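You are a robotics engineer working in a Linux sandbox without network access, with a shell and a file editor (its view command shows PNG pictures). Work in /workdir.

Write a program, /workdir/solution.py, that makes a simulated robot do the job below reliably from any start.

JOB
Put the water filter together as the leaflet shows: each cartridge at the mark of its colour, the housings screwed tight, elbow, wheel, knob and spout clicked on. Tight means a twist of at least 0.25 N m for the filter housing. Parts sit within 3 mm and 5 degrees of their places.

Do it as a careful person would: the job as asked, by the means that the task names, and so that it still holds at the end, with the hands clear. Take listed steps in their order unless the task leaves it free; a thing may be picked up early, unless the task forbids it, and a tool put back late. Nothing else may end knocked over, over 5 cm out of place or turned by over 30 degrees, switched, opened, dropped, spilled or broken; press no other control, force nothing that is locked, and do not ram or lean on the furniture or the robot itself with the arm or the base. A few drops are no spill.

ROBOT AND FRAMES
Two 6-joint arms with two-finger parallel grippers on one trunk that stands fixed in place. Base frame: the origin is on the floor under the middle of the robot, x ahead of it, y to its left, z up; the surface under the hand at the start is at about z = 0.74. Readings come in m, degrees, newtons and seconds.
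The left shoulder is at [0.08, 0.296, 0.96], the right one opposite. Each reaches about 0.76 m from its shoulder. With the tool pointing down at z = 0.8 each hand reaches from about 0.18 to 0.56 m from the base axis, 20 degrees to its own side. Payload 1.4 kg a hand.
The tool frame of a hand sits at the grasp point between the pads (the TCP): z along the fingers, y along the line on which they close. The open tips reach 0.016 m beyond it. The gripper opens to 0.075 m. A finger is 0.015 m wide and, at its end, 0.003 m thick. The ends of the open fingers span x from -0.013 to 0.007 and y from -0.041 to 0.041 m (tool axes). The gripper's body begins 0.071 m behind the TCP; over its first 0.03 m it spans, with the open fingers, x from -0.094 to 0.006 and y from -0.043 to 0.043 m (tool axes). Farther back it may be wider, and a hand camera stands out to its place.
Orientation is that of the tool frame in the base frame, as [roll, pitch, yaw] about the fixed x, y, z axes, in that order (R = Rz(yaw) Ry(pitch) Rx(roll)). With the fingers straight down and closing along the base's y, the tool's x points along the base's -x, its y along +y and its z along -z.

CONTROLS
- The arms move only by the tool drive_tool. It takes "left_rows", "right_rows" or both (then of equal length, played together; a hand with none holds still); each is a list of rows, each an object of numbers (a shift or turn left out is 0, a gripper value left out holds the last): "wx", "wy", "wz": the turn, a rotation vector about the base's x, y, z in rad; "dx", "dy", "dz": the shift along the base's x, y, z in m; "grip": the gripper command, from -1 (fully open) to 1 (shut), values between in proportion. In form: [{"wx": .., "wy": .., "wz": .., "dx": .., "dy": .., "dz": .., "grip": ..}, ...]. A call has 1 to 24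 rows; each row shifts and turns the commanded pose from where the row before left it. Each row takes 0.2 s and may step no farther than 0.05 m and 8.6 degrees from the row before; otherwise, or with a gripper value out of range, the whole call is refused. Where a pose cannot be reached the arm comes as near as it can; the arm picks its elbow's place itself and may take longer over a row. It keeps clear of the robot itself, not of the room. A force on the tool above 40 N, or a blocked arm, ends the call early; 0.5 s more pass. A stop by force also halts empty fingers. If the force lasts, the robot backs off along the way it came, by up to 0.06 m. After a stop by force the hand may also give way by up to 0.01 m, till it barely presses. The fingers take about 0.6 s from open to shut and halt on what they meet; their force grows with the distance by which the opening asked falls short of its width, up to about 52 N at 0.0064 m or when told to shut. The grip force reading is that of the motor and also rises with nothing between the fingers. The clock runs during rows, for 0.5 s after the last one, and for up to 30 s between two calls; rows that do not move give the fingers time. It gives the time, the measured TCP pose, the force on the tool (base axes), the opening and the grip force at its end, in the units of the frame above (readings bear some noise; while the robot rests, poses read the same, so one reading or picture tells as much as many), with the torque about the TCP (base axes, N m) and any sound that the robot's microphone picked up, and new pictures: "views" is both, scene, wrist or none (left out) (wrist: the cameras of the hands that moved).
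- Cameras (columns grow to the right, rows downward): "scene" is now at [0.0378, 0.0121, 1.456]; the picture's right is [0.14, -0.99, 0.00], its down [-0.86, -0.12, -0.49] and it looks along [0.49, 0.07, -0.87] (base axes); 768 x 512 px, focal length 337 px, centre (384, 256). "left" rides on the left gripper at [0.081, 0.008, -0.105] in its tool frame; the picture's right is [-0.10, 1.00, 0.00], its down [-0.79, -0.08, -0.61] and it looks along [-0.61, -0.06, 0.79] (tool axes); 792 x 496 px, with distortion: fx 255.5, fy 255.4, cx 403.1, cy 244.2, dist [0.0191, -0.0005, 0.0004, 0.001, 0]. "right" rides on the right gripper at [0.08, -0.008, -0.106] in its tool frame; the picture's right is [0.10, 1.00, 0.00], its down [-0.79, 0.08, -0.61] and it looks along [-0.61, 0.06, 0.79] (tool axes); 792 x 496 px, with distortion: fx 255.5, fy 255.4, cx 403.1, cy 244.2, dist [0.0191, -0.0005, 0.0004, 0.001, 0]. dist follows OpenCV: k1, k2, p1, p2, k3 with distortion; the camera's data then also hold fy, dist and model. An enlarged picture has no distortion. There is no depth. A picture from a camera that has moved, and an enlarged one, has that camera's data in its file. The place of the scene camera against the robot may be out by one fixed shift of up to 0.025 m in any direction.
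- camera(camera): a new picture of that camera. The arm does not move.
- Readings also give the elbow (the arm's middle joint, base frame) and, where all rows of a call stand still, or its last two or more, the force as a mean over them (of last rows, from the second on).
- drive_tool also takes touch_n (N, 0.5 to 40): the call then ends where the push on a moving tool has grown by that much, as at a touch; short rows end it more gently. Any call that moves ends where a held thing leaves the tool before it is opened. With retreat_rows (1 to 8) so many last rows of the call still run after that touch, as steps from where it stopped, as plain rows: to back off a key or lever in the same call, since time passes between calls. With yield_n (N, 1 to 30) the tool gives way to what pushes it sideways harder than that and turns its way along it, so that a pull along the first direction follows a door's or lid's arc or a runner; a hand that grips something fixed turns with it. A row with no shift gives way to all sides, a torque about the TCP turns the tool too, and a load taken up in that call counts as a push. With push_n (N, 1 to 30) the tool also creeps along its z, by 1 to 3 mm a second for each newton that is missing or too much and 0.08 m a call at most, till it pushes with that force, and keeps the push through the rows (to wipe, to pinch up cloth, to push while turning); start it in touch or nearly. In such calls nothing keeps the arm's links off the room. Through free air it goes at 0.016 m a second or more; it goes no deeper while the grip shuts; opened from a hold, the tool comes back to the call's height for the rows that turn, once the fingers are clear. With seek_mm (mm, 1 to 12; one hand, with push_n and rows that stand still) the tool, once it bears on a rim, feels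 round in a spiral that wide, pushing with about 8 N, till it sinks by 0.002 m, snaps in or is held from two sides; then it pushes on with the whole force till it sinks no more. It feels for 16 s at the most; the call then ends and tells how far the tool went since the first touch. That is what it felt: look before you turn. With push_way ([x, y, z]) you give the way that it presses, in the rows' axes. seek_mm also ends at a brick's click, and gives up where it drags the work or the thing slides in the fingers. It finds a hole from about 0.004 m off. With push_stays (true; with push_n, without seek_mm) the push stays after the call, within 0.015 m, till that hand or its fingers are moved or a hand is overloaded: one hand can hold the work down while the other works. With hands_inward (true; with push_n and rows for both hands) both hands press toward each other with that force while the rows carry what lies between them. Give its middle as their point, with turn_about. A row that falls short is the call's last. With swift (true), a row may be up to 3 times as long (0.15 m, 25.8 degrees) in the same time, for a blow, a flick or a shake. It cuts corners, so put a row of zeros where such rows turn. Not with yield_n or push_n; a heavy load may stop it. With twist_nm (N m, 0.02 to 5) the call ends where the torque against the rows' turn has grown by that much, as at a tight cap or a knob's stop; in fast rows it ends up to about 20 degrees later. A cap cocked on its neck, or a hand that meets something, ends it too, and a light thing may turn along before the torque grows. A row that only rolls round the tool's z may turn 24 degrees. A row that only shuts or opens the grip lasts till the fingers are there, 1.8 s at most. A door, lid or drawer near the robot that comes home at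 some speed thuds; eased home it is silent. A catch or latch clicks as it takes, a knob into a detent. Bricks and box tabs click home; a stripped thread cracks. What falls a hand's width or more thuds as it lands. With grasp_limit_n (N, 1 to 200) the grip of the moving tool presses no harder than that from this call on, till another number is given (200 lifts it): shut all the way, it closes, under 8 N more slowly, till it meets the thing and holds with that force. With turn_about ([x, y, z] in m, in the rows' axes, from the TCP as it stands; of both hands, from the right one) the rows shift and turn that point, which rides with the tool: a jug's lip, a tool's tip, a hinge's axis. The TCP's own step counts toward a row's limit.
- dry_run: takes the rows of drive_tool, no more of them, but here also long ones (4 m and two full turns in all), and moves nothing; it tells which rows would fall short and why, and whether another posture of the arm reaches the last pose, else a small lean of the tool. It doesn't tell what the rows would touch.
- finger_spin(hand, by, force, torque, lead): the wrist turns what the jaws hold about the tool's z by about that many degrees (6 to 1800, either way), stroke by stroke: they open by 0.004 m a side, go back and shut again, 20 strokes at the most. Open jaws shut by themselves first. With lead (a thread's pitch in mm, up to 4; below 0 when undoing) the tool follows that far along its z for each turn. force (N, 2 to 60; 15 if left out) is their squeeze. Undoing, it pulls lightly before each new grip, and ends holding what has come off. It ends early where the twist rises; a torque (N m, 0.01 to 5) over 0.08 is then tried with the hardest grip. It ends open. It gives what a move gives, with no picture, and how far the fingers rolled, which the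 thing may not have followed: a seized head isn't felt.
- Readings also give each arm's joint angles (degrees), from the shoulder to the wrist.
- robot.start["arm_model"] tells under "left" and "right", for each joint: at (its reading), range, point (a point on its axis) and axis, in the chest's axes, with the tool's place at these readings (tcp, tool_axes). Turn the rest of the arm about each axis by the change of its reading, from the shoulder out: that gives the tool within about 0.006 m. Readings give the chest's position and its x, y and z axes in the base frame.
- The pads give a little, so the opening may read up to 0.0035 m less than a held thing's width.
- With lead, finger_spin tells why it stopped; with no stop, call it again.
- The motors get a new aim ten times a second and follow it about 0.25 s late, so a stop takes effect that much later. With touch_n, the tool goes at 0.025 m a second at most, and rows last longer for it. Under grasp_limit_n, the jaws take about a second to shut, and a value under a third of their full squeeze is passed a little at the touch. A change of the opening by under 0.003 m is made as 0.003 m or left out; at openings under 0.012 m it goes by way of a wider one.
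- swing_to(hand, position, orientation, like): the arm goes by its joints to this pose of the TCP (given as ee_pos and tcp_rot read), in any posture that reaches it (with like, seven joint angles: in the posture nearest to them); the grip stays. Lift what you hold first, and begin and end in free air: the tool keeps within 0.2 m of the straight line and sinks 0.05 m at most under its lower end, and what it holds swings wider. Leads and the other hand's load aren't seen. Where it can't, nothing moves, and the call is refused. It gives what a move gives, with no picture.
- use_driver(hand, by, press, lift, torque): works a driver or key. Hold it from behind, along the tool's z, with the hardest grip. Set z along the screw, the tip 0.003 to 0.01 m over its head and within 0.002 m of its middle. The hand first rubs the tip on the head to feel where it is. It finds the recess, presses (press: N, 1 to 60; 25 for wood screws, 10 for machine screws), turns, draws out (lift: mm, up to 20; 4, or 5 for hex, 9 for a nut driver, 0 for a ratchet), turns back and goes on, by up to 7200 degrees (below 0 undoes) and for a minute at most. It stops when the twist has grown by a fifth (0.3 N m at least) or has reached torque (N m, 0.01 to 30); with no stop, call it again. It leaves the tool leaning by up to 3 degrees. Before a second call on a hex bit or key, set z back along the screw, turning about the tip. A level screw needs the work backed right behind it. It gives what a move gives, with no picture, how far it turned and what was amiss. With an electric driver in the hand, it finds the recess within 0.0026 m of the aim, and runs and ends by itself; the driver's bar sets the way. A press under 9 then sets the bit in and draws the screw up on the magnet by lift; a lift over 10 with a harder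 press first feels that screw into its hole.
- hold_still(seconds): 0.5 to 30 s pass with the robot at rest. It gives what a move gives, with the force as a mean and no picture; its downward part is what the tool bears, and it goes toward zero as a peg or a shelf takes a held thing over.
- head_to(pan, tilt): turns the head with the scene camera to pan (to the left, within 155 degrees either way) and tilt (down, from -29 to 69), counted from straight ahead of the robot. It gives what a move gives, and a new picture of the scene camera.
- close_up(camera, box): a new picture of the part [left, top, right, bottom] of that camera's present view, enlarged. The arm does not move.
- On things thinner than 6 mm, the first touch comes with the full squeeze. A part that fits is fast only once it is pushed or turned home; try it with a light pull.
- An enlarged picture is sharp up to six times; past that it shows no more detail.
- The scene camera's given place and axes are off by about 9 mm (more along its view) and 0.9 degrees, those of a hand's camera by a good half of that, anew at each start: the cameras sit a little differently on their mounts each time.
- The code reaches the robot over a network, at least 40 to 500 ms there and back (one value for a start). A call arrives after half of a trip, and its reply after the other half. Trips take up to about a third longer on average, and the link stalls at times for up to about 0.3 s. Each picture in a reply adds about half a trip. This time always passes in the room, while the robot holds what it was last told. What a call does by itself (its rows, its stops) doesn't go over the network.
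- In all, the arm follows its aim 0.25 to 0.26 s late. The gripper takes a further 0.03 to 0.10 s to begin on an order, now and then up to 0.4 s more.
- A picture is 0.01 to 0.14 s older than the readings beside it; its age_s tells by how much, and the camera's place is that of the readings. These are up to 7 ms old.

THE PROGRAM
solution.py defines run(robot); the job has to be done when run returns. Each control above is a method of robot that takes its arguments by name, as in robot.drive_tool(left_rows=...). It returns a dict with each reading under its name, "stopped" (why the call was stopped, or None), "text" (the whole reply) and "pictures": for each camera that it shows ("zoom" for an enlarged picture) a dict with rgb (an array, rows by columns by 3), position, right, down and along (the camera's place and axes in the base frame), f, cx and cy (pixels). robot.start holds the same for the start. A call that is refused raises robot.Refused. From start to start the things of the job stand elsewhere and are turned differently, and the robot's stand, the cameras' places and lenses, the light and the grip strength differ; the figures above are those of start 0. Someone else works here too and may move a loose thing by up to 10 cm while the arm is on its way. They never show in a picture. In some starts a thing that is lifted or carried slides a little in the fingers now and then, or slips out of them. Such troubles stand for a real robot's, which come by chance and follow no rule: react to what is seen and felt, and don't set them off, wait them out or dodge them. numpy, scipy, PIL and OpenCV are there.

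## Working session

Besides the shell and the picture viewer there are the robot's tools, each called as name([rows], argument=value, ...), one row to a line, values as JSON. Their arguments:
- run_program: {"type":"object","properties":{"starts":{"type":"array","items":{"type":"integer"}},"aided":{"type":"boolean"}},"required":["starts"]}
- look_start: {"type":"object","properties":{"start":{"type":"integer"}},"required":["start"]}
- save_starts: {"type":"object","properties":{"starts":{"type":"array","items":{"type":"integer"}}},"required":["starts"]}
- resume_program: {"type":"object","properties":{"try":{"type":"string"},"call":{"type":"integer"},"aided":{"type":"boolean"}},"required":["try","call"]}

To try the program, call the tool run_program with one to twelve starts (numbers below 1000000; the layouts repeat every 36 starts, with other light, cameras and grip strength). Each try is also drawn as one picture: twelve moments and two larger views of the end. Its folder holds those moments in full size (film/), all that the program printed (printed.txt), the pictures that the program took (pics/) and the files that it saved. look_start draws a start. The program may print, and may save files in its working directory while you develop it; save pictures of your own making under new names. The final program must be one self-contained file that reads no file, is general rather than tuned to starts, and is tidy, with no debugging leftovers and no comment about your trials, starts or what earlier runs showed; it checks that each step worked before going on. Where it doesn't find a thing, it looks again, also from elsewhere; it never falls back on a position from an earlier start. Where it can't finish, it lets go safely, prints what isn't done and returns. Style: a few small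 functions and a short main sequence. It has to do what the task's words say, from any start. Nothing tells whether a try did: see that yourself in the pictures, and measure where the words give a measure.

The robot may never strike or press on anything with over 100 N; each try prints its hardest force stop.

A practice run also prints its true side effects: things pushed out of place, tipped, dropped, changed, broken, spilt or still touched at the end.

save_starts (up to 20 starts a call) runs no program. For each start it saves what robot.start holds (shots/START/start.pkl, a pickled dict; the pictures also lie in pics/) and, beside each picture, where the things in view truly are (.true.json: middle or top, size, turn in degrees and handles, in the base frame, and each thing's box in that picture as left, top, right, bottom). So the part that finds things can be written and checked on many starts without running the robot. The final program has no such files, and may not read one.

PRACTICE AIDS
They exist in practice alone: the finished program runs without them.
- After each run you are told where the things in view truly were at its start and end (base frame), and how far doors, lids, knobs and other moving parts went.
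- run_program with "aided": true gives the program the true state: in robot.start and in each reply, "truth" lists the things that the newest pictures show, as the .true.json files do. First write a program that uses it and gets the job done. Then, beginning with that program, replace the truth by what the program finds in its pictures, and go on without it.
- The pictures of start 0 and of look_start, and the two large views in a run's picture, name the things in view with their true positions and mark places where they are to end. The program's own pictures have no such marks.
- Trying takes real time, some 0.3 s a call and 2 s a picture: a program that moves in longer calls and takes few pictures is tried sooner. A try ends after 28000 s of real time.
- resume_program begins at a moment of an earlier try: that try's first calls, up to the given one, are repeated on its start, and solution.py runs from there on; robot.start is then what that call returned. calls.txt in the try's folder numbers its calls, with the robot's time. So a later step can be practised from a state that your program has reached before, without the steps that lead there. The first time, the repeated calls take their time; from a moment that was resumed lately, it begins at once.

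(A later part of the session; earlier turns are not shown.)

```bash
cd /workdir && cat src/vision.py src/arm.py
```

```text
# ---------------------------------------------------------------- shapes

# An edge's cue is the mix of log colours that is higher on the thing's side of it; ANY takes every contrast.
ANY, LIGHT, DARK, RED, GREEN, BLUE, YELLOW = range(7)
CUES = np.array([[0, 0, 0], [0.6, 0.3, 0.1], [-0.33, -0.34, -0.33], [1, -1, 0], [-0.6, 1.2, -0.6],
                 [-1, 0, 1], [1, 0, -1]], np.float32)


class Tube:
    """A solid or hollow cylinder along the z of its frame, sized in mm."""

    def __init__(self, z0, z1, outer, inner=0.0, at=np.eye(4)):
        self.back, (self.z0, self.z1, self.outer, self.inner) = inv(at), np.array([z0, z1, outer, inner]) * MM
        heights = np.linspace(self.z0, self.z1, 2 + int((z1 - z0) / 20))
        rim = rz(circle(12 if outer > 5 else 4))[..., 0] * self.outer
        self.corners = apply(at, np.vstack([rim + z * UP for z in heights]))

    def hides(self, points, eye):
        p = apply(self.back, points)
        d = apply(self.back, eye) - p
        dz = np.where(np.abs(d[:, 2]) < 1e-9, 1e-9, d[:, 2])
        t = np.sort([(self.z0 + 0.3 * MM - p[:, 2]) / dz, (self.z1 - 0.3 * MM - p[:, 2]) / dz], axis=0).clip(0, 1)
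        a, b, c = (d[:, :2] ** 2).sum(1) + 1e-12, (p[:, :2] * d[:, :2]).sum(1), (p[:, :2] ** 2).sum(1)

        def within(r):
            root = np.sqrt(np.maximum(b * b - a * (c - r * r), 0))
            return np.maximum(np.minimum((root - b) / a, t[1]) - np.maximum((-root - b) / a, t[0]), 0)

        hollow = within(self.inner + 0.3 * MM) if self.inner else 0
        return within(self.outer - 0.3 * MM) - hollow > 1e-5

    def distance(self, points):
        p = apply(self.back, points)
        r = np.hypot(p[:, 0], p[:, 1])
        a = np.maximum(r - self.outer, (self.inner or -1) - r)
        b = np.maximum(self.z0 - p[:, 2], p[:, 2] - self.z1)
        return np.hypot(np.maximum(a, 0), np.maximum(b, 0)) + np.minimum(np.maximum(a, b), 0)


class Block:
    """The convex hull of some points given in mm."""

    def __init__(self, corners):
        self.corners = np.array(corners, float) * MM
        self.planes = np.unique(ConvexHull(self.corners).equations.round(6), axis=0)

    def hides(self, points, eye):
        start = points @ self.planes[:, :3].T + self.planes[:, 3]
        rate = self.planes[:, :3] @ eye + self.planes[:, 3] - start
        t = -start / np.where(np.abs(rate) < 1e-12, 1e-12, rate)
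        return np.where(rate < 0, t, 0).max(1) + 1e-4 < np.where(rate >= 0, t, 1).min(1).clip(max=1)

    def distance(self, points):
        return (points @ self.planes[:, :3].T + self.planes[:, 3]).max(1)


def lattice(xs, ys, zs):
    return np.stack(np.meshgrid(xs, ys, zs), -1).reshape(-1, 3)


def box(xs, ys, zs):
    return Block(lattice(xs, ys, zs))


class Shape:
    """The edges that a thing shows, and the solids that hide other edges or stand in a hand's way."""

    def __init__(self, *solids):
        self.rims, self.walls, self.lines, self.solids = [], [], [], list(solids)

    def lathe(self, profile, cue, at=np.eye(4), creases=(), skip=()):
        """A turned surface. Its profile (radius, height in mm) runs upwards on the outside."""
        p = np.array(profile, float) * MM
        normals = unit(np.diff(p, axis=0)[:, ::-1] * [1, -1])
        for i, n in enumerate(normals):
            if n[0] > 0.5 and norm(p[i + 1] - p[i]) > 2.5 * MM:
                self.walls.append((at, p[i], p[i + 1], n, cue))
            if i and i not in skip:
                self.rims.append((at, p[i], normals[i - 1], n, cue, dict(creases).get(i)))
        return self

    def band(self, radius, height, side, cue):
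        """A change of colour round a cylinder; the cue's colour lies above it (side 1) or below (-1)."""
        self.rims.append((np.eye(4), np.array([radius, height]) * MM, np.array([1, side * 1e-3]), np.array([1.0, 0]), None, cue))
        return self

    def line(self, a, b, out, cue, faces=None, rounding=0.0):
        """A straight edge; with two face normals it shows only as an outline."""
        self.lines.append((np.array(a) * MM, np.array(b) * MM, unit(out), cue, faces, rounding * MM))
        return self

    def frame(self, middle, half, inset, cue, side=None, rounding=0.0):
        """The sides of a level rectangle; with side 1 or -1 they are the top or bottom edges of a slab."""
        for out in rz(circle(4))[..., 0]:
            way = np.cross(UP, out)
            at, way = middle + out * (np.abs(out[:2]) @ half), way * (np.abs(way[:2]) @ half - inset)
            self.line(at - way, at + way, out + UP * (side or 0), cue, side and (out, UP * side), rounding)
        return self

    def corners(self):
        return np.vstack([solid.corners for solid in self.solids])

    def edges(self, eye, pitch):
        """Points about `pitch` (rad) apart on the edges seen from the eye: place, tangent, outward, cue."""
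        found = [np.zeros((0, 10))]

        def add(at, p, tangent, out, cue):
            rows = np.empty((len(p), 10))
            rows[:, :3], rows[:, 9] = apply(at, p), cue
            rows[:, 3:6], rows[:, 6:9] = tangent @ at[:3, :3].T, out @ at[:3, :3].T
            found.append(rows)

        def spread(a, b, e):
            n = int(min(60, max(2, norm(unit(a - e) - unit(b - e)) / pitch)))
            return a + (b - a) * ((np.arange(n) + 0.7) / (n + 0.4))[:, None]

        for at, (r, z), n0, n1, cue, crease in self.rims:
            e = apply(inv(at), eye)
            radial = rz(circle(int(min(90, max(10, 5.5 * r / norm(e - z * UP) / pitch)))))[..., 0]
            p, tangent = radial * r + z * UP, radial[:, [1, 0, 2]] * [-1, 1, 0]
            sight = unit(e - p)
            f0, f1 = [(sight * radial).sum(1) * n[0] + sight[:, 2] * n[1] for n in (n0, n1)]
            if cue is not None and n0[0] * n1[1] - n0[1] * n1[0] > 0:
                k = f0 * f1 < 0
                add(at, p[k], tangent[k], radial[k] * (n0 + n1)[0] + UP * (n0 + n1)[1], cue)
            if crease is not None:
                k = np.minimum(f0, f1) > 0.1
                add(at, p[k], tangent[k], radial[k] * (n1 - n0)[0] + UP * (n1 - n0)[1], crease)
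        for at, (r0, z0), (r1, z1), n, cue in self.walls:
            e = apply(inv(at), eye)
            c = (n[0] * r0 - n[1] * (e[2] - z0)) / (n[0] * math.hypot(e[0], e[1]) + 1e-9)
            for t in (bearing(e) + math.acos(c), bearing(e) - math.acos(c)) if abs(c) < 1 else ():
                radial = np.array([math.cos(t), math.sin(t), 0])
                a, b = radial * r0 + z0 * UP, radial * r1 + z1 * UP
                add(at, spread(a, b, e), unit(b - a), radial, cue)
        for a, b, out, cue, faces, rounding in self.lines:
            if faces is None or (faces[0] @ (eye - a)) * (faces[1] @ (eye - a)) < 0:
                n = unit(np.cross(b - a, eye - a)) if rounding else out
                add(np.eye(4), spread(a, b, eye) + n * np.sign(n @ out) * rounding, unit(b - a), out, cue)
        return np.vstack(found)


def hidden(bodies, points, eye):
    """Which points the bodies, a shape and its pose each, hide from the eye."""
    mask = np.zeros(len(points), bool)
    for shape, T in bodies:
        back = inv(T)
        p, e = apply(back, points), apply(back, eye)
        for solid in shape.solids:
            mask |= solid.hides(p, e)
    return mask


def gaps(bodies, points, reach=0.11):
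    """The distance of each point from the nearest body, up to the reach."""
    flat = points.reshape(-1, 3)
    gap = np.full(len(flat), reach)
    for shape, T in bodies:
        corners = apply(T, shape.corners())
        near = np.flatnonzero(((flat > corners.min(0) - reach) & (flat < corners.max(0) + reach)).all(1))
        if len(near):
            p = apply(inv(T), flat[near])
            gap[near] = np.min([gap[near]] + [solid.distance(p) for solid in shape.solids], 0)
    return gap.reshape(points.shape[:-1])


# ---------------------------------------------------------------- fitting shapes to pictures


def camera_pose(picture):
    R = np.array([picture["right"], picture["down"], picture["along"]]).T
    return pose(Rotation.from_matrix(R).as_matrix(), picture["position"])


class Lens:
    """A camera at a pose."""

    def __init__(self, picture, T):
        self.T, self.eye = T, T[:3, 3]
        self.f = np.array([picture["f"], picture.get("fy", picture["f"])])
        self.centre = np.array([picture["cx"], picture["cy"]]) - 0.5
        self.dist = picture.get("dist", [0] * 4)[:4]
        self.size = np.array(picture["rgb"].shape[1::-1])

    def pixels(self, points):
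        p = (np.asarray(points) - self.eye) @ self.T[:3, :3]
        x, y = np.moveaxis(p[..., :2] / np.maximum(p[..., 2:], 1e-4), -1, 0).clip(-3, 3)
        k1, k2, p1, p2 = self.dist
        r = x * x + y * y
        k = 1 + k1 * r + k2 * r * r
        return np.stack([x * k + 2 * p1 * x * y + p2 * (r + 2 * x * x),
                         y * k + p1 * (r + 2 * y * y) + 2 * p2 * x * y], -1) * self.f + self.centre

    def shows(self, points, border=4):
        uv = self.pixels(points)
        return ((uv > border) & (uv < self.size - 1 - border)).all(-1)


class View(Lens):
    """A picture, and the bodies that hid things when it was taken."""

    def __init__(self, picture, T, screens=()):
        super().__init__(picture, T)
        self.picture, self.rgb, self.screens = picture, picture["rgb"], list(screens)
        self.log = np.log(cv2.GaussianBlur(self.rgb.astype(np.float32), (0, 0), 0.9) + 12)

    def behind(self, bodies):
        view = copy.copy(self)
        view.screens = self.screens + bodies
        return view


def sample(image, uv):
    uv = np.asarray(uv, np.float32)
    return cv2.remap(image, uv[..., 0], uv[..., 1], cv2.INTER_LINEAR, borderMode=cv2.BORDER_REPLICATE)


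class Trace:
    """The visible edge points of a shape in a view, and how they move when the shape does."""

    def __init__(self, view, shape, X, pivot, gap=6):
        e = shape.edges(apply(inv(X), view.eye), gap / view.f[0])
        p = apply(X, e[:, :3])
        keep = view.shows(p)
        keep[keep] = ~hidden([(shape, X)] + view.screens, p[keep], view.eye)
        e, p = e[keep], p[keep]
        self.view, self.points, self.cue, self.uv = view, p, e[:, 9].astype(int), view.pixels(p)
        slope = np.stack([view.pixels(p + d) - self.uv for d in np.eye(3) * 1e-5], -1) / 1e-5
        along, out = [np.einsum("nij,nj->ni", slope, e[:, k:k + 3] @ X[:3, :3].T) for k in (3, 6)]
        normal = unit(along[:, ::-1] * [1, -1])
        self.normal = normal * np.where((normal * out).sum(1) < 0, -1, 1)[:, None]
        self.motion = np.concatenate([slope, np.cross((p - pivot)[:, None], slope)], -1)
        self.J = np.einsum("ni,nij->nj", self.normal, self.motion)

    def match(self, reach):
        """For each point the offset (px) of the best edge along its normal, and how clear that edge is."""
        n = len(self.uv)
        if n == 0:
            return np.zeros(0), np.zeros(0)
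        s = np.arange(-math.ceil(reach) - 2, math.ceil(reach) + 2.1, 0.5)
        line = self.uv[:, None] + self.normal[:, None] * s[:, None]
        aside = self.normal[:, None, ::-1] * [1, -1]
        colours = sum(sample(self.view.log, line + aside * k) for k in (-1.5, 0, 1.5)) / 3
        step, s = colours[:, :-4] - colours[:, 4:], s[2:-2]
        strength = np.where(self.cue[:, None] == ANY, norm(step) * 0.6, np.einsum("nsc,nc->ns", step, CUES[self.cue]))
        a, b, c = strength[:, :-2], strength[:, 1:-1], strength[:, 2:]
        clear = np.where((b >= a) & (b > c), np.maximum(b, 0) ** 2 / (b * b + 0.06 ** 2), 0)
        rank = clear * np.maximum(b, 0) ** 0.3 * np.exp(-(s[1:-1] / reach) ** 2)
        best = np.arange(n), rank.argmax(1)
        a, b, c = a[best], b[best], c[best]
        return s[1:-1][best[1]] + (0.25 * (a - c) / np.minimum(a - 2 * b + c, -1e-9)).clip(-0.5, 0.5), clear[best]


def edge_maps(view, kinds, low, high, scale):
    """For each (cue, direction in eighths of a turn) how clear such an edge is at each place of a shrunk crop."""
    crop = cv2.resize(view.log[low[1]:high[1], low[0]:high[0]], None, fx=scale, fy=scale, interpolation=cv2.INTER_AREA)
    gx, gy = [cv2.Sobel(crop, cv2.CV_32F, *d, scale=0.25) for d in ((1, 0), (0, 1))]
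    maps = []
    for cue, k in kinds:
        c, s = math.cos(k * math.pi / 4), math.sin(k * math.pi / 4)
        if cue == ANY:
            across, along = [norm(g) * np.float32(0.6) for g in (gx * c + gy * s, gy * c - gx * s)]
        else:
            x, y = gx @ CUES[cue], gy @ CUES[cue]
            across, along = x * c + y * s, np.abs(y * c - x * s)
        g = np.maximum(across - along * 0.8, 0) ** 2
        maps.append(g / (g + 0.06 ** 2))
    return maps


def search(trace, spread):
    """The step, within about three times the spread, that lays the trace best on edges."""
    rng = np.random.default_rng(0)
    pick = rng.permutation(len(trace.uv))[:220]
    uv, motion = trace.uv[pick], trace.motion[pick] @ spread
    sway = np.median(np.sqrt((motion ** 2).sum((1, 2))))
    scale = min(1.0, max(7 / sway, 70 / np.ptp(uv, axis=0).max().clip(1)))
    low = np.maximum(uv.min(0) - 3 * sway - 8, 0).astype(int)
    high = np.minimum(uv.max(0) + 3 * sway + 8, trace.view.size).astype(int)
    way = np.round(bearing(-trace.normal[pick]) * 4 / math.pi).astype(int) % 8
    kinds, which = np.unique(np.c_[trace.cue[pick], way], axis=0, return_inverse=True)
    maps = edge_maps(trace.view, kinds, low, high, scale)
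    uv, motion = (uv - low + 0.5) * scale, (motion * scale).reshape(-1, 6)
    tries, noise = rng.normal(size=(2500, 6)) * 1.2, 0.45
    for width in (7, 5, 3, 3, 1):
        disc = cv2.getStructuringElement(cv2.MORPH_ELLIPSE, (width, width))
        soft = np.array([cv2.GaussianBlur(cv2.dilate(m, disc), (0, 0), 0.3 * width + 0.5) for m in maps])
        at = (uv + (tries @ motion.T).reshape(len(tries), -1, 2)).astype(np.int32)
        score = soft[which.ravel(), at[..., 1].clip(0, soft.shape[1] - 1), at[..., 0].clip(0, soft.shape[2] - 1)].mean(1)
        best = tries[np.argsort(0.004 * (tries ** 2).sum(1) - score)[:40]]
        tries = np.vstack([best, best.repeat(30, 0) + rng.normal(size=(1200, 6)) * noise])
        noise *= 0.55
    return spread @ best[0]


def doubt(shifts, turns, axes=np.eye(3)):
    """A spread of poses: so many mm along, and degrees about, the given axes."""
    return np.kron(np.eye(2), axes) * np.r_[np.broadcast_to(shifts, 3) * MM, np.broadcast_to(turns, 3) * DEG]


class Fit:
    """The pose X of a shape that lays its edges on those in the views, near the guess within the spread.

    Its share is the part of the edge points that found an edge in the first view.
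    """

    def __init__(self, shape, guess, views, pivot, spread, rough=True):
        self.X, self.pivot, self.share, self.count = guess, pivot, 0.0, 0
        self.covariance = spread @ spread.T
        prior = np.diag([0.0] * 6 + [1 / (0.1 * MM) ** 2])
        prior[:6, :6] = inv(self.covariance)
        X, step = guess, np.zeros(7)
        for reach in (8, 5, 3, 2, 2):
            traces = [Trace(view, shape, X, pivot) for view in views]
            if len(traces[0].uv) < 12:
                return
            if reach == 8 and rough:
                X = nudged(X, search(traces[0], spread), pivot)
                continue
            offset, clear = np.concatenate([t.match(reach) for t in traces], axis=1)
            # The seventh unknown is by how much all edges lie further out than drawn.
            J = np.vstack([np.c_[t.J, t.view.f[0] / norm(t.points - t.view.eye)] for t in traces])
            away, step[:6] = np.r_[step_between(guess, X, pivot), 0], 0
            for tolerance in (0.6 * reach, 0.4 * reach, 0.3 * reach):
                weight = 0.3 * clear / (1 + ((offset - J @ step) / tolerance) ** 2) ** 2
                covariance = inv(J.T @ (J * weight[:, None]) + prior)
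                step = covariance @ (J.T @ (weight * offset) - prior @ away)
            X = nudged(X, step[:6], pivot)
        self.X, self.covariance, self.count = X, covariance[:6, :6], len(traces[0].uv)
        self.share = float(np.mean(((np.abs(offset - J @ step) < 1.3) & (clear > 0.3))[:self.count]))


# ---------------------------------------------------------------- the arms and cameras

ROW_KEYS = ("dx", "dy", "dz", "wx", "wy", "wz")
OPEN = 0.075
STIFFNESS = np.array([80.0, 80, 80, 10, 10, 10])
# What an arm's model may be out by: joint zeros, sag, the foot's pose and the camera's pose.
ARM_DOUBT = np.r_[np.array([1, 1.2, 1.2, 3.5, 3.5, 3.5]) * DEG, np.array([0.15, 0.2, 1, 1.2]) * DEG,
                  [15 * MM] * 3, [0.7 * DEG] * 3, [5 * MM] * 3, [0.5 * DEG] * 3]


class Setback(Exception):
    """A step has gone wrong, and may be tried again."""


class Eye:
    """A camera; its pose is known once the robot has been calibrated."""

    def __init__(self, cell, name):
        self.cell, self.name, self.picture = cell, name, cell.robot.start["pictures"][name]

    def lens(self):
        return Lens(self.picture, self.camera())

    def whole(self):
        return View(self.cell.robot.camera(camera=self.name)["pictures"][self.name], self.camera(), self.screens())

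    def zoom(self, points, border, detail=0.3 * MM):
        """An enlarged view of the points and a border round them, with no finer pixels there than `detail`."""
        lens = self.lens()
        uv = lens.pixels(np.vstack([points + border * way for way in (*lens.T[:3, :2].T, *-lens.T[:3, :2].T)])).clip(0, lens.size)
        finest = detail * lens.f[0] / norm(np.mean(points, 0) - lens.eye)
        size = lens.size * np.clip(max(finest, (np.ptp(uv, axis=0) / lens.size).max()), 1 / 6, 1)
        low = ((uv.min(0) + uv.max(0) - size) / 2).clip(0, lens.size - size)
        if size[0] > 0.85 * lens.size[0]:
            return self.whole()
        reply = self.cell.robot.close_up(camera=self.name, box=[int(v) for v in (*low, *(low + size))])
        return View(reply["pictures"]["zoom"], lens.T, self.screens())

    def screens(self):
        return [body for arm in self.cell.arms for body in arm.bodies()]


class Head(Eye):
    def __init__(self, cell):
        super().__init__(cell, "scene")
        self.mount, self.level_known = np.eye(4), False

    def turn(self, pan, tilt):
        self.picture = self.cell.robot.head_to(pan=pan, tilt=tilt)["pictures"]["scene"]

    def camera(self):
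        return camera_pose(self.picture) @ self.mount

    def level(self, X):
        """Corrects the camera's pose so that X, as seen by it, stands level on the table; gives X corrected."""
        C = self.camera()
        fix = nudged(np.eye(4), np.r_[0, 0, 0, rotvec(turn_onto(X[:3, 2], UP))], C[:3, 3])
        fix = raised(fix, TABLE - (fix @ X)[2, 3])
        self.mount, self.level_known = self.mount @ inv(C) @ fix @ C, True
        return fix @ X


class Arm(Eye):
    """An arm with its hand and camera. Joint angles are those read; poses are the true ones."""

    def __init__(self, cell, hand):
        super().__init__(cell, hand)
        self.errors, self.sightings, self.held = np.zeros(len(ARM_DOUBT)), [], None
        self.note(cell.robot.start)
        self.aim = self.q
        self.mount = inv(pose_of(cell.robot.start, hand)) @ camera_pose(self.picture)

    def note(self, reply):
        self.q = inverse(self.name, pose_of(reply, self.name))
        self.width, self.reply = reply[self.name + "_gripper_width"], reply

    def sag(self, q, errors):
        weight = torques(self.name, q, -10 * UP, [-0.044, 0, -0.11])
        return errors[:6] + weight * np.r_[0, errors[6:10], 0]

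    def foot(self, errors):
        return nudged(np.eye(4), errors[10:16], FOOT[self.name])

    def tool(self, q=None, errors=None):
        q, errors = self.q if q is None else q, self.errors if errors is None else errors
        return self.foot(errors) @ forward(self.name, q + self.sag(q, errors))[0]

    def camera(self, q=None, errors=None):
        errors = self.errors if errors is None else errors
        return self.tool(q, errors) @ nudged(self.mount, errors[16:], self.mount[:3, 3])

    def joints(self, T):
        true = inverse(self.name, inv(self.foot(self.errors)) @ T)
        return true - self.sag(true - self.sag(true, self.errors), self.errors)

    def links(self, q):
        """The elbow, wrist and cross joints."""
        return apply(self.foot(self.errors), forward(self.name, q + self.errors[:6])[1][..., 2:5, :])

    def balls(self, q, opening):
        """Balls that wrap the hand, the wrist and the forearm: places and radii."""
        hand = apply(self.tool(q), PROBES + np.multiply.outer(opening, np.outer(PROBE_SIDES, [0, 0.5, 0])))
        mix = np.array([(0.8, 0.2, 0), (0.6, 0.4, 0), (0.4, 0.6, 0), (0.2, 0.8, 0), (0, 1, 0), (0, 0.5, 0.5), (0, 0, 1)])
        return np.concatenate([hand, mix @ self.links(q)], -2), np.r_[PROBE_RADII, [0.055] * 7]

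    def bodies(self):
        T, (elbow, wrist, cross) = self.tool(), self.links(self.q)
        limbs = [Tube(-30, norm(b - a) / MM + 30, r, at=pose(turn_onto(UP, b - a), a))
                 for a, b, r in ((FOOT[self.name], elbow, 60), (elbow, wrist, 50), (wrist, cross, 45))]
        return [(jaws_shape(self.width / MM), T), (PALM, T), (Shape(*limbs), np.eye(4))]

    def sight(self, fit, X, camera, floor, fingers=False):
        """Refines the arm's model by a fit of a thing whose pose X is known."""
        whiten = inv(np.linalg.cholesky(fit.covariance + floor @ floor.T))
        self.sightings.append((self.q, X @ inv(fit.X) @ camera, fit.pivot, whiten, fingers))
        q, seen, pivot, whiten, fingers = map(np.array, zip(*self.sightings))

        def misfit(x):
            errors = x * ARM_DOUBT
            frame = np.where(fingers[:, None, None], inv(self.tool(q, errors)), np.eye(4))
            steps = step_between(seen, frame @ self.camera(q, errors), pivot)
            return np.r_[x, np.einsum("nij,nj->ni", whiten, steps).ravel()]

        self.errors = least_squares(misfit, self.errors / ARM_DOUBT, ftol=1e-4).x * ARM_DOUBT

    def drive(self, path, free=True, grip=None, **options):
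        """Plays joint angles as rows. In free air, the next rows make up for most of what these fell short."""
        for first in range(0, len(path), 24):
            T = forward(self.name, np.vstack([self.aim, path[first:first + 24]]))[0]
            rows = [dict(zip(ROW_KEYS, map(float, step))) for step in step_between(T[:-1], T[1:], T[:-1, :3, 3])]
            if grip is not None:
                rows[0]["grip"] = float(1 - 2 * grip / OPEN)
            reply = self.cell.robot.drive_tool(**{self.name + "_rows": rows}, **options)
            for arm in self.cell.arms:
                arm.note(reply)
            self.aim = self.q if reply["stopped"] else path[first:first + 24][-1]
            if reply["stopped"]:
                raise Setback(f"the {self.name} arm was stopped: {reply['stopped']}")
        if free:
            self.aim = self.aim + 0.6 * (self.q - self.aim)

    def follow(self, path, pace=1.0, **options):
        """Goes smoothly through a dense path of joint angles; pace 1 is the fastest."""
        path = path + np.outer(np.linspace(1, 0, len(path)), self.aim - path[0])
        T = forward(self.name, path)[0]
        step = step_between(T[:-1], T[1:], T[:-1, :3, 3])
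        effort = np.max([norm(step[:, :3]) / 0.045, norm(step[:, 3:]) / 0.135, np.abs(np.diff(path, axis=0)).max(1) / 0.18], 0)
        gone = np.r_[0, np.cumsum(effort / pace + 1e-9)]
        t = np.linspace(0, 1, 2 + int(1.35 * gone[-1]))[1:]
        t = gone[-1] * (t + 0.65 * t * (1 - t) * (2 * t - 1))
        self.drive(np.array([np.interp(t, gone, column) for column in path.T]).T, **options)

    def line(self, A, B, count=12):
        step = step_between(A, B, A[:3, 3])
        return self.joints(np.array([nudged(A, step * t, A[:3, 3]) for t in np.linspace(0, 1, count)]))

    def glide(self, T, pace=0.25, **options):
        path = self.line(self.tool(), T)
        if margin(path).min() < -0.03:
            raise Setback(f"the {self.name} arm cannot reach there")
        self.follow(path, pace, **options)

    def settle(self, T, point, within=0.8 * MM, tries=5):
        """Brings a point of the tool to where it is at pose T; the joints' friction leaves a new error each time."""
        for _ in range(tries):
            if norm(apply(self.tool(), point) - apply(T, point)) < within:
                break
            self.glide(T)

    def press(self, T, point, force):
        """Aims so far beyond pose T that the soft joints exert the force there, at a point of the tool."""
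        q = self.joints(T)
        self.follow(through(self.aim, q + torques(self.name, q, force, point) / STIFFNESS), 0.4, free=False)

    def jaws(self, opening, force=200):
        self.drive(self.aim[None], False, opening, grasp_limit_n=force)
```

```bash
cd /workdir && cat src/survey.py src/plan.py
```

```text
# ---------------------------------------------------------------- finding things


class Thing:
    """One thing of the kit. Its pose counts from its carrier: the base, the arm that holds it, or nothing."""

    def __init__(self, cell, kind):
        self.cell, self.kind, self.carrier, self.local = cell, kind, None, None

    @property
    def X(self):
        return self.frame() @ self.local

    def frame(self):
        return np.eye(4) if self.carrier is None else self.carrier.tool() if isinstance(self.carrier, Arm) else self.carrier.X

    def put(self, X, carrier=None):
        self.carrier = carrier
        self.local = inv(self.frame()) @ X

    @property
    def middle(self):
        return apply(self.X, self.kind.middle)

    @property
    def body(self):
        return self.kind.shape, self.X


def tints(view):
    """Each pixel's colour as counted from the table's."""
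    spots = lattice(np.arange(0.24, 0.76, 0.02), np.arange(-0.56, 0.57, 0.02), TABLE)
    colours = sample(view.log, view.pixels(spots[view.shows(spots)])[None])[0]
    blueness = colours[:, 2] - colours[:, 0]
    table = np.median(colours[blueness >= np.percentile(blueness, 55)], 0)
    return (view.log - table) @ np.array([[1 / 3, 1, 0], [1 / 3, -1, -1], [1 / 3, 0, 1]], np.float32)


def likeness(tint, colour):
    """From 0 to 1, how near tints come to a colour."""
    tolerance = np.r_[0.33, [0.025 + 0.22 * norm(colour[1:])] * 2] + [0, 0.03, 0.03] * np.array(colour[0] < -0.8)
    return np.exp(-0.5 * (((tint - colour) / tolerance) ** 2).sum(-1)).astype(np.float32)


def table_top(view):
    """The table's outline, as far as the view shows it."""
    spots = np.stack(np.meshgrid(np.arange(0.05, 1.0, 0.01), np.arange(-0.9, 0.9, 0.01), TABLE, indexing="ij"), -1)[:, :, 0]
    tint = sample(tints(view), view.pixels(spots))
    plain = (np.abs(tint) < (0.5, 0.05, 0.05)).all(-1) & view.shows(spots)
    plain = cv2.morphologyEx(plain.astype(np.uint8), cv2.MORPH_OPEN, np.ones((3, 3)))
    _, labels, stats, _ = cv2.connectedComponentsWithStats(plain)
    return ConvexHull(spots[(plain > 0) & (stats[labels, cv2.CC_STAT_AREA] > 150)][:, :2]).equations


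def inside(outline, points):
    """How far points lie inside an outline."""
    return -(points[..., :2] @ outline[:, :2].T + outline[:, 2]).max(-1)


def proposals(kind, view, spots, known):
    """Poses on the spots, likeliest first, at which the view has the kind's colour outside the known bodies."""
    like = likeness(tints(view), kind.colour)
    for shape, X in known:
        for solid in shape.solids:
            cv2.fillConvexPoly(like, cv2.convexHull(view.pixels(apply(X, solid.corners)).round().astype(np.int32)), 0)
    like = cv2.GaussianBlur(like, (0, 0), 0.8)
    near = cv2.dilate(like, np.ones((5, 5)))
    scores, poses = [], []
    for lie in kind.lies:
        for turned in kind.yaws(lie, 24 if kind.radius < 0.12 else 60) @ lie:
            dots, blanks = apply(turned, kind.dots), apply(turned, kind.blanks)
            dots = dots[~hidden([(kind.shape, turned)], dots, view.eye - spots.mean(0))]
            if len(dots) < 0.2 * len(kind.dots):
                continue
            at = spots[sample(near, view.pixels((spots + dots[len(dots) // 2])[:, None]))[:, 0] > 0.15][:30000]
            if len(at):
                values = sample(like, view.pixels(at[:, None] + np.r_[dots, blanks]))
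                score = values[:, :len(dots)].mean(1) - values[:, len(dots):].sum(1) / max(1, len(blanks))
                best = np.argsort(-score)[:60]
                scores += list(score[best])
                poses += list(pose(p=at[best]) @ turned)
    order = np.argsort(scores)[::-1]
    return [poses[i] for i in order if scores[i] > max(0.12, 0.3 * scores[order[0]])]


def clusters(kind, poses, count):
    """Up to so many groups of poses; those of a group lie at one place, and differ clearly from each other."""
    groups, axes = [], [2] if kind.round else [0, 2]
    for X in poses:
        group = next((g for g in groups if norm(apply(X - g[0], kind.middle)) < 0.9 * kind.radius + 5 * MM), None)
        if group is None and len(groups) < count:
            groups.append([X])
        elif group:
            alike = [Y for Y in group if norm(X[2, :3] - Y[2, :3]) < 0.5 and abs(X[2, 3] - Y[2, 3]) < 8 * MM]
            if len(alike) < (8 if kind in (ELBOW, SPOUT) else 4) and all(norm((X - Y)[:3, axes].T).max() > 0.4 for Y in alike):
                group.append(X)
    return groups


class Cell:
    """The robot, and what it knows of the things on the table."""

    def __init__(self, robot):
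        self.robot, self.arms, self.outline = robot, [], None
        self.arms, self.head = [Arm(self, hand) for hand in SIDE], Head(self)
        new = partial(Thing, self)
        self.base, self.leaflet, self.rest, self.block, self.wheel, self.knob, self.elbow, self.spout = map(
            new, (BASE, LEAFLET, REST, BLOCK, WHEEL, KNOB, ELBOW, SPOUT))
        self.rings, self.cartridges, self.housings = [list(map(new, kinds)) for kinds in ([RING] * 3, CARTRIDGES, [HOUSING] * 3)]
        self.things = [self.base, self.leaflet, self.rest, self.block, *self.rings, *self.housings, *self.cartridges,
                       self.wheel, self.knob, self.spout, self.elbow]

    def other(self, arm):
        return self.arms[arm is self.arms[0]]

    def bodies(self, *without):
        return [thing.body for thing in self.things if thing.local is not None and thing not in without
                and (thing.carrier is not self.base or self.base.local is not None)]

    def fit(self, thing, guess, views, spread, pivot=None):
        """Fits a thing in views in which other things may hide it."""
        others = self.bodies(thing) if thing is not self.leaflet else []
        pivot = apply(guess, thing.kind.middle) if pivot is None else pivot
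        return Fit(thing.kind.shape, guess, [view.behind(others) for view in views], pivot, spread)

    def spots(self, thing):
        """The places where a thing may be: on the table, or on top of something."""
        step = 0.008 if thing.kind.radius > 0.12 else 0.006
        spots = lattice(np.arange(0.1, 0.95, step), np.arange(-0.8, 0.8, step), TABLE)
        spots = spots[inside(self.outline, spots) > 0]
        for under, half, height in ((self.rest, (0.14, 0.03), 14), (self.base, (0.2, 0.06), DECK)):
            if under.local is not None and thing.kind.grips:
                spots[(np.abs(apply(inv(under.X), spots)[:, :2]) < half).all(1), 2] += height * MM
        return spots

    def find(self, thing, eye, view):
        """Looks for a thing in a view and checks each likely place in an enlarged one."""
        kind, best = thing.kind, None
        known = [] if kind is RING else [body for body in self.bodies(thing) if body[0] is not BASE.shape or kind.colour[2] > -0.2]
        known += [ring.body for ring in self.rings if ring.local is not None and kind is RING]
        groups = clusters(kind, proposals(kind, view, self.spots(thing), known + view.screens), 5)
        spread = doubt((6, 6, 1.5), (1, 1, 6)) if kind.radius < 0.12 else doubt((12, 12, 1.5), (0.5, 0.5, 3))
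        if kind is BASE:
            groups = [g[:3] + [X @ pose(rz(math.pi)) for X in g[:3]] for g in groups]
            spread = spread if self.head.level_known else doubt(12, (1, 1, 3))
        if kind is SPOUT and self.block.local is not None:
            groups.insert(0, in_block(self.block, 24))
        for group in groups:
            close = eye.zoom(np.vstack([apply(X, kind.corners) for X in group]), 0.02)
            fit = max((self.fit(thing, X, [close], spread) for X in group), key=merit)
            best = fit if best is None or merit(fit) > merit(best) else best
            if merit(best) > 0.7:
                break
        if best is not None and merit(best) > 0.5:
            thing.put(best.X)
        return best


def in_block(block, count):
    """The spout's poses in its block, where it leans towards its outlet."""
    return list(pose(p=block.X[:3, 3]) @ pose(rz(circle(count))) @ shift(-1.3, 0, 4) @ pose(ry(4 * DEG)))


def merit(fit):
    return fit.share * min(1, fit.count / 60) + 1e-4 * fit.count


# ---------------------------------------------------------------- planning

REGRIP, SLACK = 3.0, 0.008
LEEWAY = 2 * MM + 0.06 * norm(PROBES - (0.003, 0, 0.016))
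TRUNK = Shape(box((-300, 165), (-425, 425), (0, 895)), box((-90, 50), (-70, 70), (895, 1600))), np.eye(4)


def clearance(arm, q, opening, bodies, load=None):
    """For each posture, how far the arm and the points that it carries stay from the bodies and the table."""
    points, radii = arm.balls(q, opening)
    if load is not None:
        points, radii = np.concatenate([points, apply(arm.tool(q), load)], -2), np.r_[radii, np.zeros(len(load))]
    return (np.minimum(gaps(bodies, points), points[..., 2] - TABLE) - radii).min(-1)


def obstacles(arm, *without):
    return arm.cell.bodies(arm.held, *without) + arm.cell.other(arm).bodies() + [TRUNK]


def through(*stops):
    """A dense path through the given joint angles."""
    legs = [np.linspace(a, b, 2 + int(np.abs(b - a).max() / 0.035))[1:] for a, b in zip(stops, stops[1:])]
    return np.vstack([stops[0], *legs])


def route(arm, goal, bodies):
    """A path of joint angles to the goal that keeps the arm and its load clear of the bodies."""
    load = None if arm.held is None else apply(arm.held.local, arm.held.kind.corners)
    room = partial(clearance, arm, opening=arm.width, bodies=bodies, load=load)
    ends = np.array([arm.q, goal])
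    near = room(ends) - 1.5 * MM

    def lifted(q, height):
        T = arm.tool(q)
        inward = unit((FOOT[arm.name] - T[:3, 3]) * [1, 1, 0])
        return arm.joints(pose(p=height * (UP + 0.5 * inward)) @ T)

    rng = np.random.default_rng(0)
    detours = [[]] + [[lifted(arm.q, a), lifted(goal, b)] for h in (0.03, 0.06, 0.1, 0.16) for a, b in ((h, 0), (0, h), (h, h))]
    for _ in range(120):
        a, b = [lifted(q, h) for q, h in zip(ends, rng.uniform(0, 0.15, 2))]
        detours.append([a, (a + b) / 2 + rng.normal(size=6) * 0.3 - [0, 0.3, 0, 0, 0, 0], b])
    for wanted in (0.025, 0.01):
        for vias in detours:
            path = through(arm.q, *vias, goal)
            if margin(path).min() >= min(0, margin(ends).min()) - 0.01:
                tool = arm.tool(path)[:, :3, 3]
                needed = np.min([gap + 0.2 * norm(tool - end) for gap, end in zip(near, tool[[0, -1]])], 0).clip(max=wanted)
                if (room(path) >= needed).all():
                    return path
    raise Setback(f"no free way for the {arm.name} arm")


def travel(arm, T, *extra):
    goal = arm.joints(T)
    if np.abs(goal - arm.q).max() > 1.5 * DEG:
        arm.follow(route(arm, goal, obstacles(arm) + list(extra)), 0.8)


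def park(arm, *extra):
    """Moves an arm to its side, out of the head camera's view."""
    side = SIDE[arm.name]
    travel(arm, pose(tool_axes(1.4 * side), (0.12, 0.58 * side, 1.0)), *extra)


def lookouts(arm, points, count, rng):
    """Postures, as unlike as can be, from which the hand's camera sees the points from well clear of everything."""
    n, middle = 3000, points.mean(0)
    heading = bearing(middle - FOOT[arm.name]) + rng.uniform(-0.7, 0.7, n)
    R = tool_axes(heading, rng.uniform(0.1, 1.0, n)) @ rz(rng.uniform(-0.5, 0.5, n))
    q = arm.joints(pose(R, middle * [1, 1, 0] + rng.uniform((-0.25, -0.25, 0.88), (0.05, 0.25, 1.02), (n, 3))))
    q = q[margin(q) > 0.2]
    C = arm.camera(q)
    seen = np.array([Lens(arm.picture, T).shows(points, 50).mean() for T in C])
    q = q[(seen > 0.75) & (norm(C[:, :3, 3] - middle) < 0.36)][:250]
    q = q[clearance(arm, q, OPEN, obstacles(arm)) > 0.045]
    chosen = list(q[np.argsort(norm(q - q.mean(0)))[:1]]) if len(q) else []
    while 0 < len(chosen) < count:
        chosen.append(q[norm(q[:, None] - chosen).min(1).argmax()])
    return chosen


def above(T, far=0.085):
    """A pose on the way to T, from above and behind."""
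    return pose(p=far * unit(UP - T[..., :3, 2])) @ T


def stances(arm, thing, X, ways, rise, slack=OPEN, spin=True):
    """For each pose X of a thing and each way to hold it: how awkward that is, and the tool's pose."""
    spins = pose(rz(circle(24 if thing.kind.round and spin else 1)))
    T = X[:, None, None] @ spins @ np.array([way.T for way in ways])[:, None]
    cost = np.full(T.shape[:3], np.inf)
    at = np.nonzero((T[..., 2, 2] < 0.1) & (np.abs(T[..., 2, 1]) < 0.55) & (margin(inverse(arm.name, T)) > -0.05))
    q = arm.joints(np.stack([T[at], above(T[at], 0.03), above(T[at]), raised(T[at], rise)], 1))
    room = margin(q).min(1)
    at, q, room = tuple(index[room > 0.05] for index in at), q[room > 0.05], room[room > 0.05]
    opening = np.array([min(way.opening, way.width + slack) for way in ways])[at[1]]
    points, radii = arm.balls(q, opening[:, None])
    own = gaps([(thing.kind.shape, np.eye(4))], apply(inv(X)[at[0], None], points[:, :3]))
    gap = np.minimum(gaps(arm.cell.bodies(thing) + [TRUNK], points), points[..., 2] - TABLE)
    gap[:, :3] = np.minimum(gap[:, :3], own + 3 * MM)
    tightness = (np.r_[LEEWAY, [0.012] * 7] / (gap - radii).clip(1e-5)).max((1, 2))
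    cost[at] = np.where(tightness < 3, tightness ** 2 + 0.1 / room + 3 * T[at][:, 2, 1] ** 2 + 0.3 * np.abs(q[:, 0, 4:]).sum(1), np.inf)
    best = cost.argmin(2)[..., None]
    return np.take_along_axis(cost, best, 2)[..., 0] + [way.cost for way in ways], np.take_along_axis(T, best[..., None, None], 2)[:, :, 0]


def free_places(cell, thing):
    """Poses in which a thing could be put down between the arms, clear of everything."""
    kind = thing.kind
    spots = lattice(np.arange(0.26, 0.6, 0.02), np.arange(-0.5, 0.5, 0.02), TABLE)
    room = np.minimum(gaps(cell.bodies(thing), spots + UP * 0.005, 0.15), inside(cell.outline, spots))
    chosen = []
    for i in np.argsort(norm(spots - (0.35, 0, TABLE)) * 0.1 - room.clip(max=kind.radius + 0.05)):
        if room[i] > 0.6 * kind.radius + 0.02 and all(norm(spots[i] - spot) > 0.075 for spot in chosen) and len(chosen) < 24:
            chosen.append(spots[i])
    X = (pose(p=chosen)[:, None] @ np.vstack([kind.yaws(lie, 12) @ lie for lie in kind.lies if lie[2, 2] > -0.9])).reshape(-1, 4, 4)
    corners = apply(X, kind.corners)
    return X[np.minimum(gaps(cell.bodies(thing), corners), inside(cell.outline, corners)).min(1) > 0.015]


def swivels(thing, seat):
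    """The angles by which a thing can stand turned on its seat and from there be turned back past its neighbours."""
    if thing.kind is not SPOUT:
        return np.zeros(1)
    cell, angles = thing.cell, np.radians(np.outer((1, -1), np.arange(15, 271, 15)))
    room = gaps(cell.bodies(thing, cell.base), apply(cell.base.X @ seat @ pose(rz(angles)), thing.kind.corners)).min(-1)
    return np.r_[0, angles[np.cumprod(room > 0.012, 1) > 0]]


class Plan:
    """The least awkward way to bring a thing to its seat, putting it down and taking it anew where that helps."""

    def __init__(self, thing, seat, rise):
        self.cell, self.thing, self.rise, angles = thing.cell, thing, rise, swivels(thing, seat)
        self.seats, self.turning = self.cell.base.X @ seat @ pose(rz(angles)), (angles != 0) * REGRIP + np.abs(angles)
        self.places, self.rest = np.zeros((0, 4, 4)), np.zeros(0)

    def widen(self):
        """Adds the places on the table, each with the cost of the rest of the way from there."""
        ways, arms = self.thing.kind.grips, self.cell.arms
        seating = {arm: self.seating(arm, ways)[0].min(0) for arm in arms}
        self.places = free_places(self.cell, self.thing)
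        self.handling = {arm: stances(arm, self.thing, self.places, ways, 0.04)[0] for arm in arms}
        self.rest = np.full(len(self.places), np.inf)
        for _ in range(3):
            self.rest = REGRIP + np.min([(self.handling[arm] + self.onward(arm, seating[arm])).min(1) for arm in arms], 0)

    def seating(self, arm, ways):
        cost, T = stances(arm, self.thing, self.seats, ways, self.rise, SLACK)
        return cost + self.turning[:, None], T

    def onward(self, arm, seating):
        """For each way to hold, the cost of the rest of the way."""
        return np.minimum(seating, (self.handling[arm] + self.rest[:, None]).min(0)) if len(self.places) else seating

    def take(self):
        """The arm, the way to hold and the tool's pose with which to pick the thing up."""
        ways, options = self.thing.kind.grips, []
        for arm in self.cell.arms:
            cost, T = stances(arm, self.thing, self.thing.X[None], ways, 0.05)
            options += zip(cost[0] + self.onward(arm, self.seating(arm, ways)[0].min(0)), [arm] * len(ways), ways, T[0])
        cost, *choice = min(options, key=lambda option: option[0])
        if cost > 2.5 * REGRIP and not len(self.places):
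            self.widen()
            return self.take() if len(self.places) else choice
        if cost == np.inf:
            raise Setback(f"the {self.thing.kind.name} is out of reach")
        return choice

    def bring(self, arm):
        """Whether the thing, as it is held, goes to its seat now, and its pose there or at a place on the table."""
        way = copy.copy(arm.way)
        way.T = inv(self.thing.local)
        cost, T = self.seating(arm, [way])
        if cost.min() == np.inf and not len(self.places):
            self.widen()
        if len(self.places):
            more = stances(arm, self.thing, self.places, [way], 0.04)
            cost, T = np.r_[cost, more[0] + self.rest[:, None]], np.r_[T, more[1]]
        if cost.min() == np.inf:
            raise Setback(f"there is nowhere to take the {self.thing.kind.name}")
        return cost.argmin() < len(self.seats), T[cost.argmin(), 0] @ self.thing.local


def stroke(thing, ways, angle):
    """The arm and the way to hold that turn a thing on its seat furthest towards the angle, and how far that is."""
    angles, options = np.linspace(0, angle, 2 + int(abs(angle) / (15 * DEG))), []
    for arm in thing.cell.arms:
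        cost = np.maximum.accumulate(stances(arm, thing, thing.X @ pose(rz(angles)), ways, 0, spin=False)[0])
        merits = (3 * np.abs(angles) + REGRIP * (angles == angle))[:, None] - cost
        i, j = np.unravel_index(merits[1:].argmax(), merits[1:].shape)
        options.append((merits[i + 1, j], arm, ways[j], angles[i + 1]))
    best, *choice = max(options, key=lambda option: option[0])
    if best == -np.inf:
        raise Setback(f"no hand gets at the {thing.kind.name}")
    return choice
```

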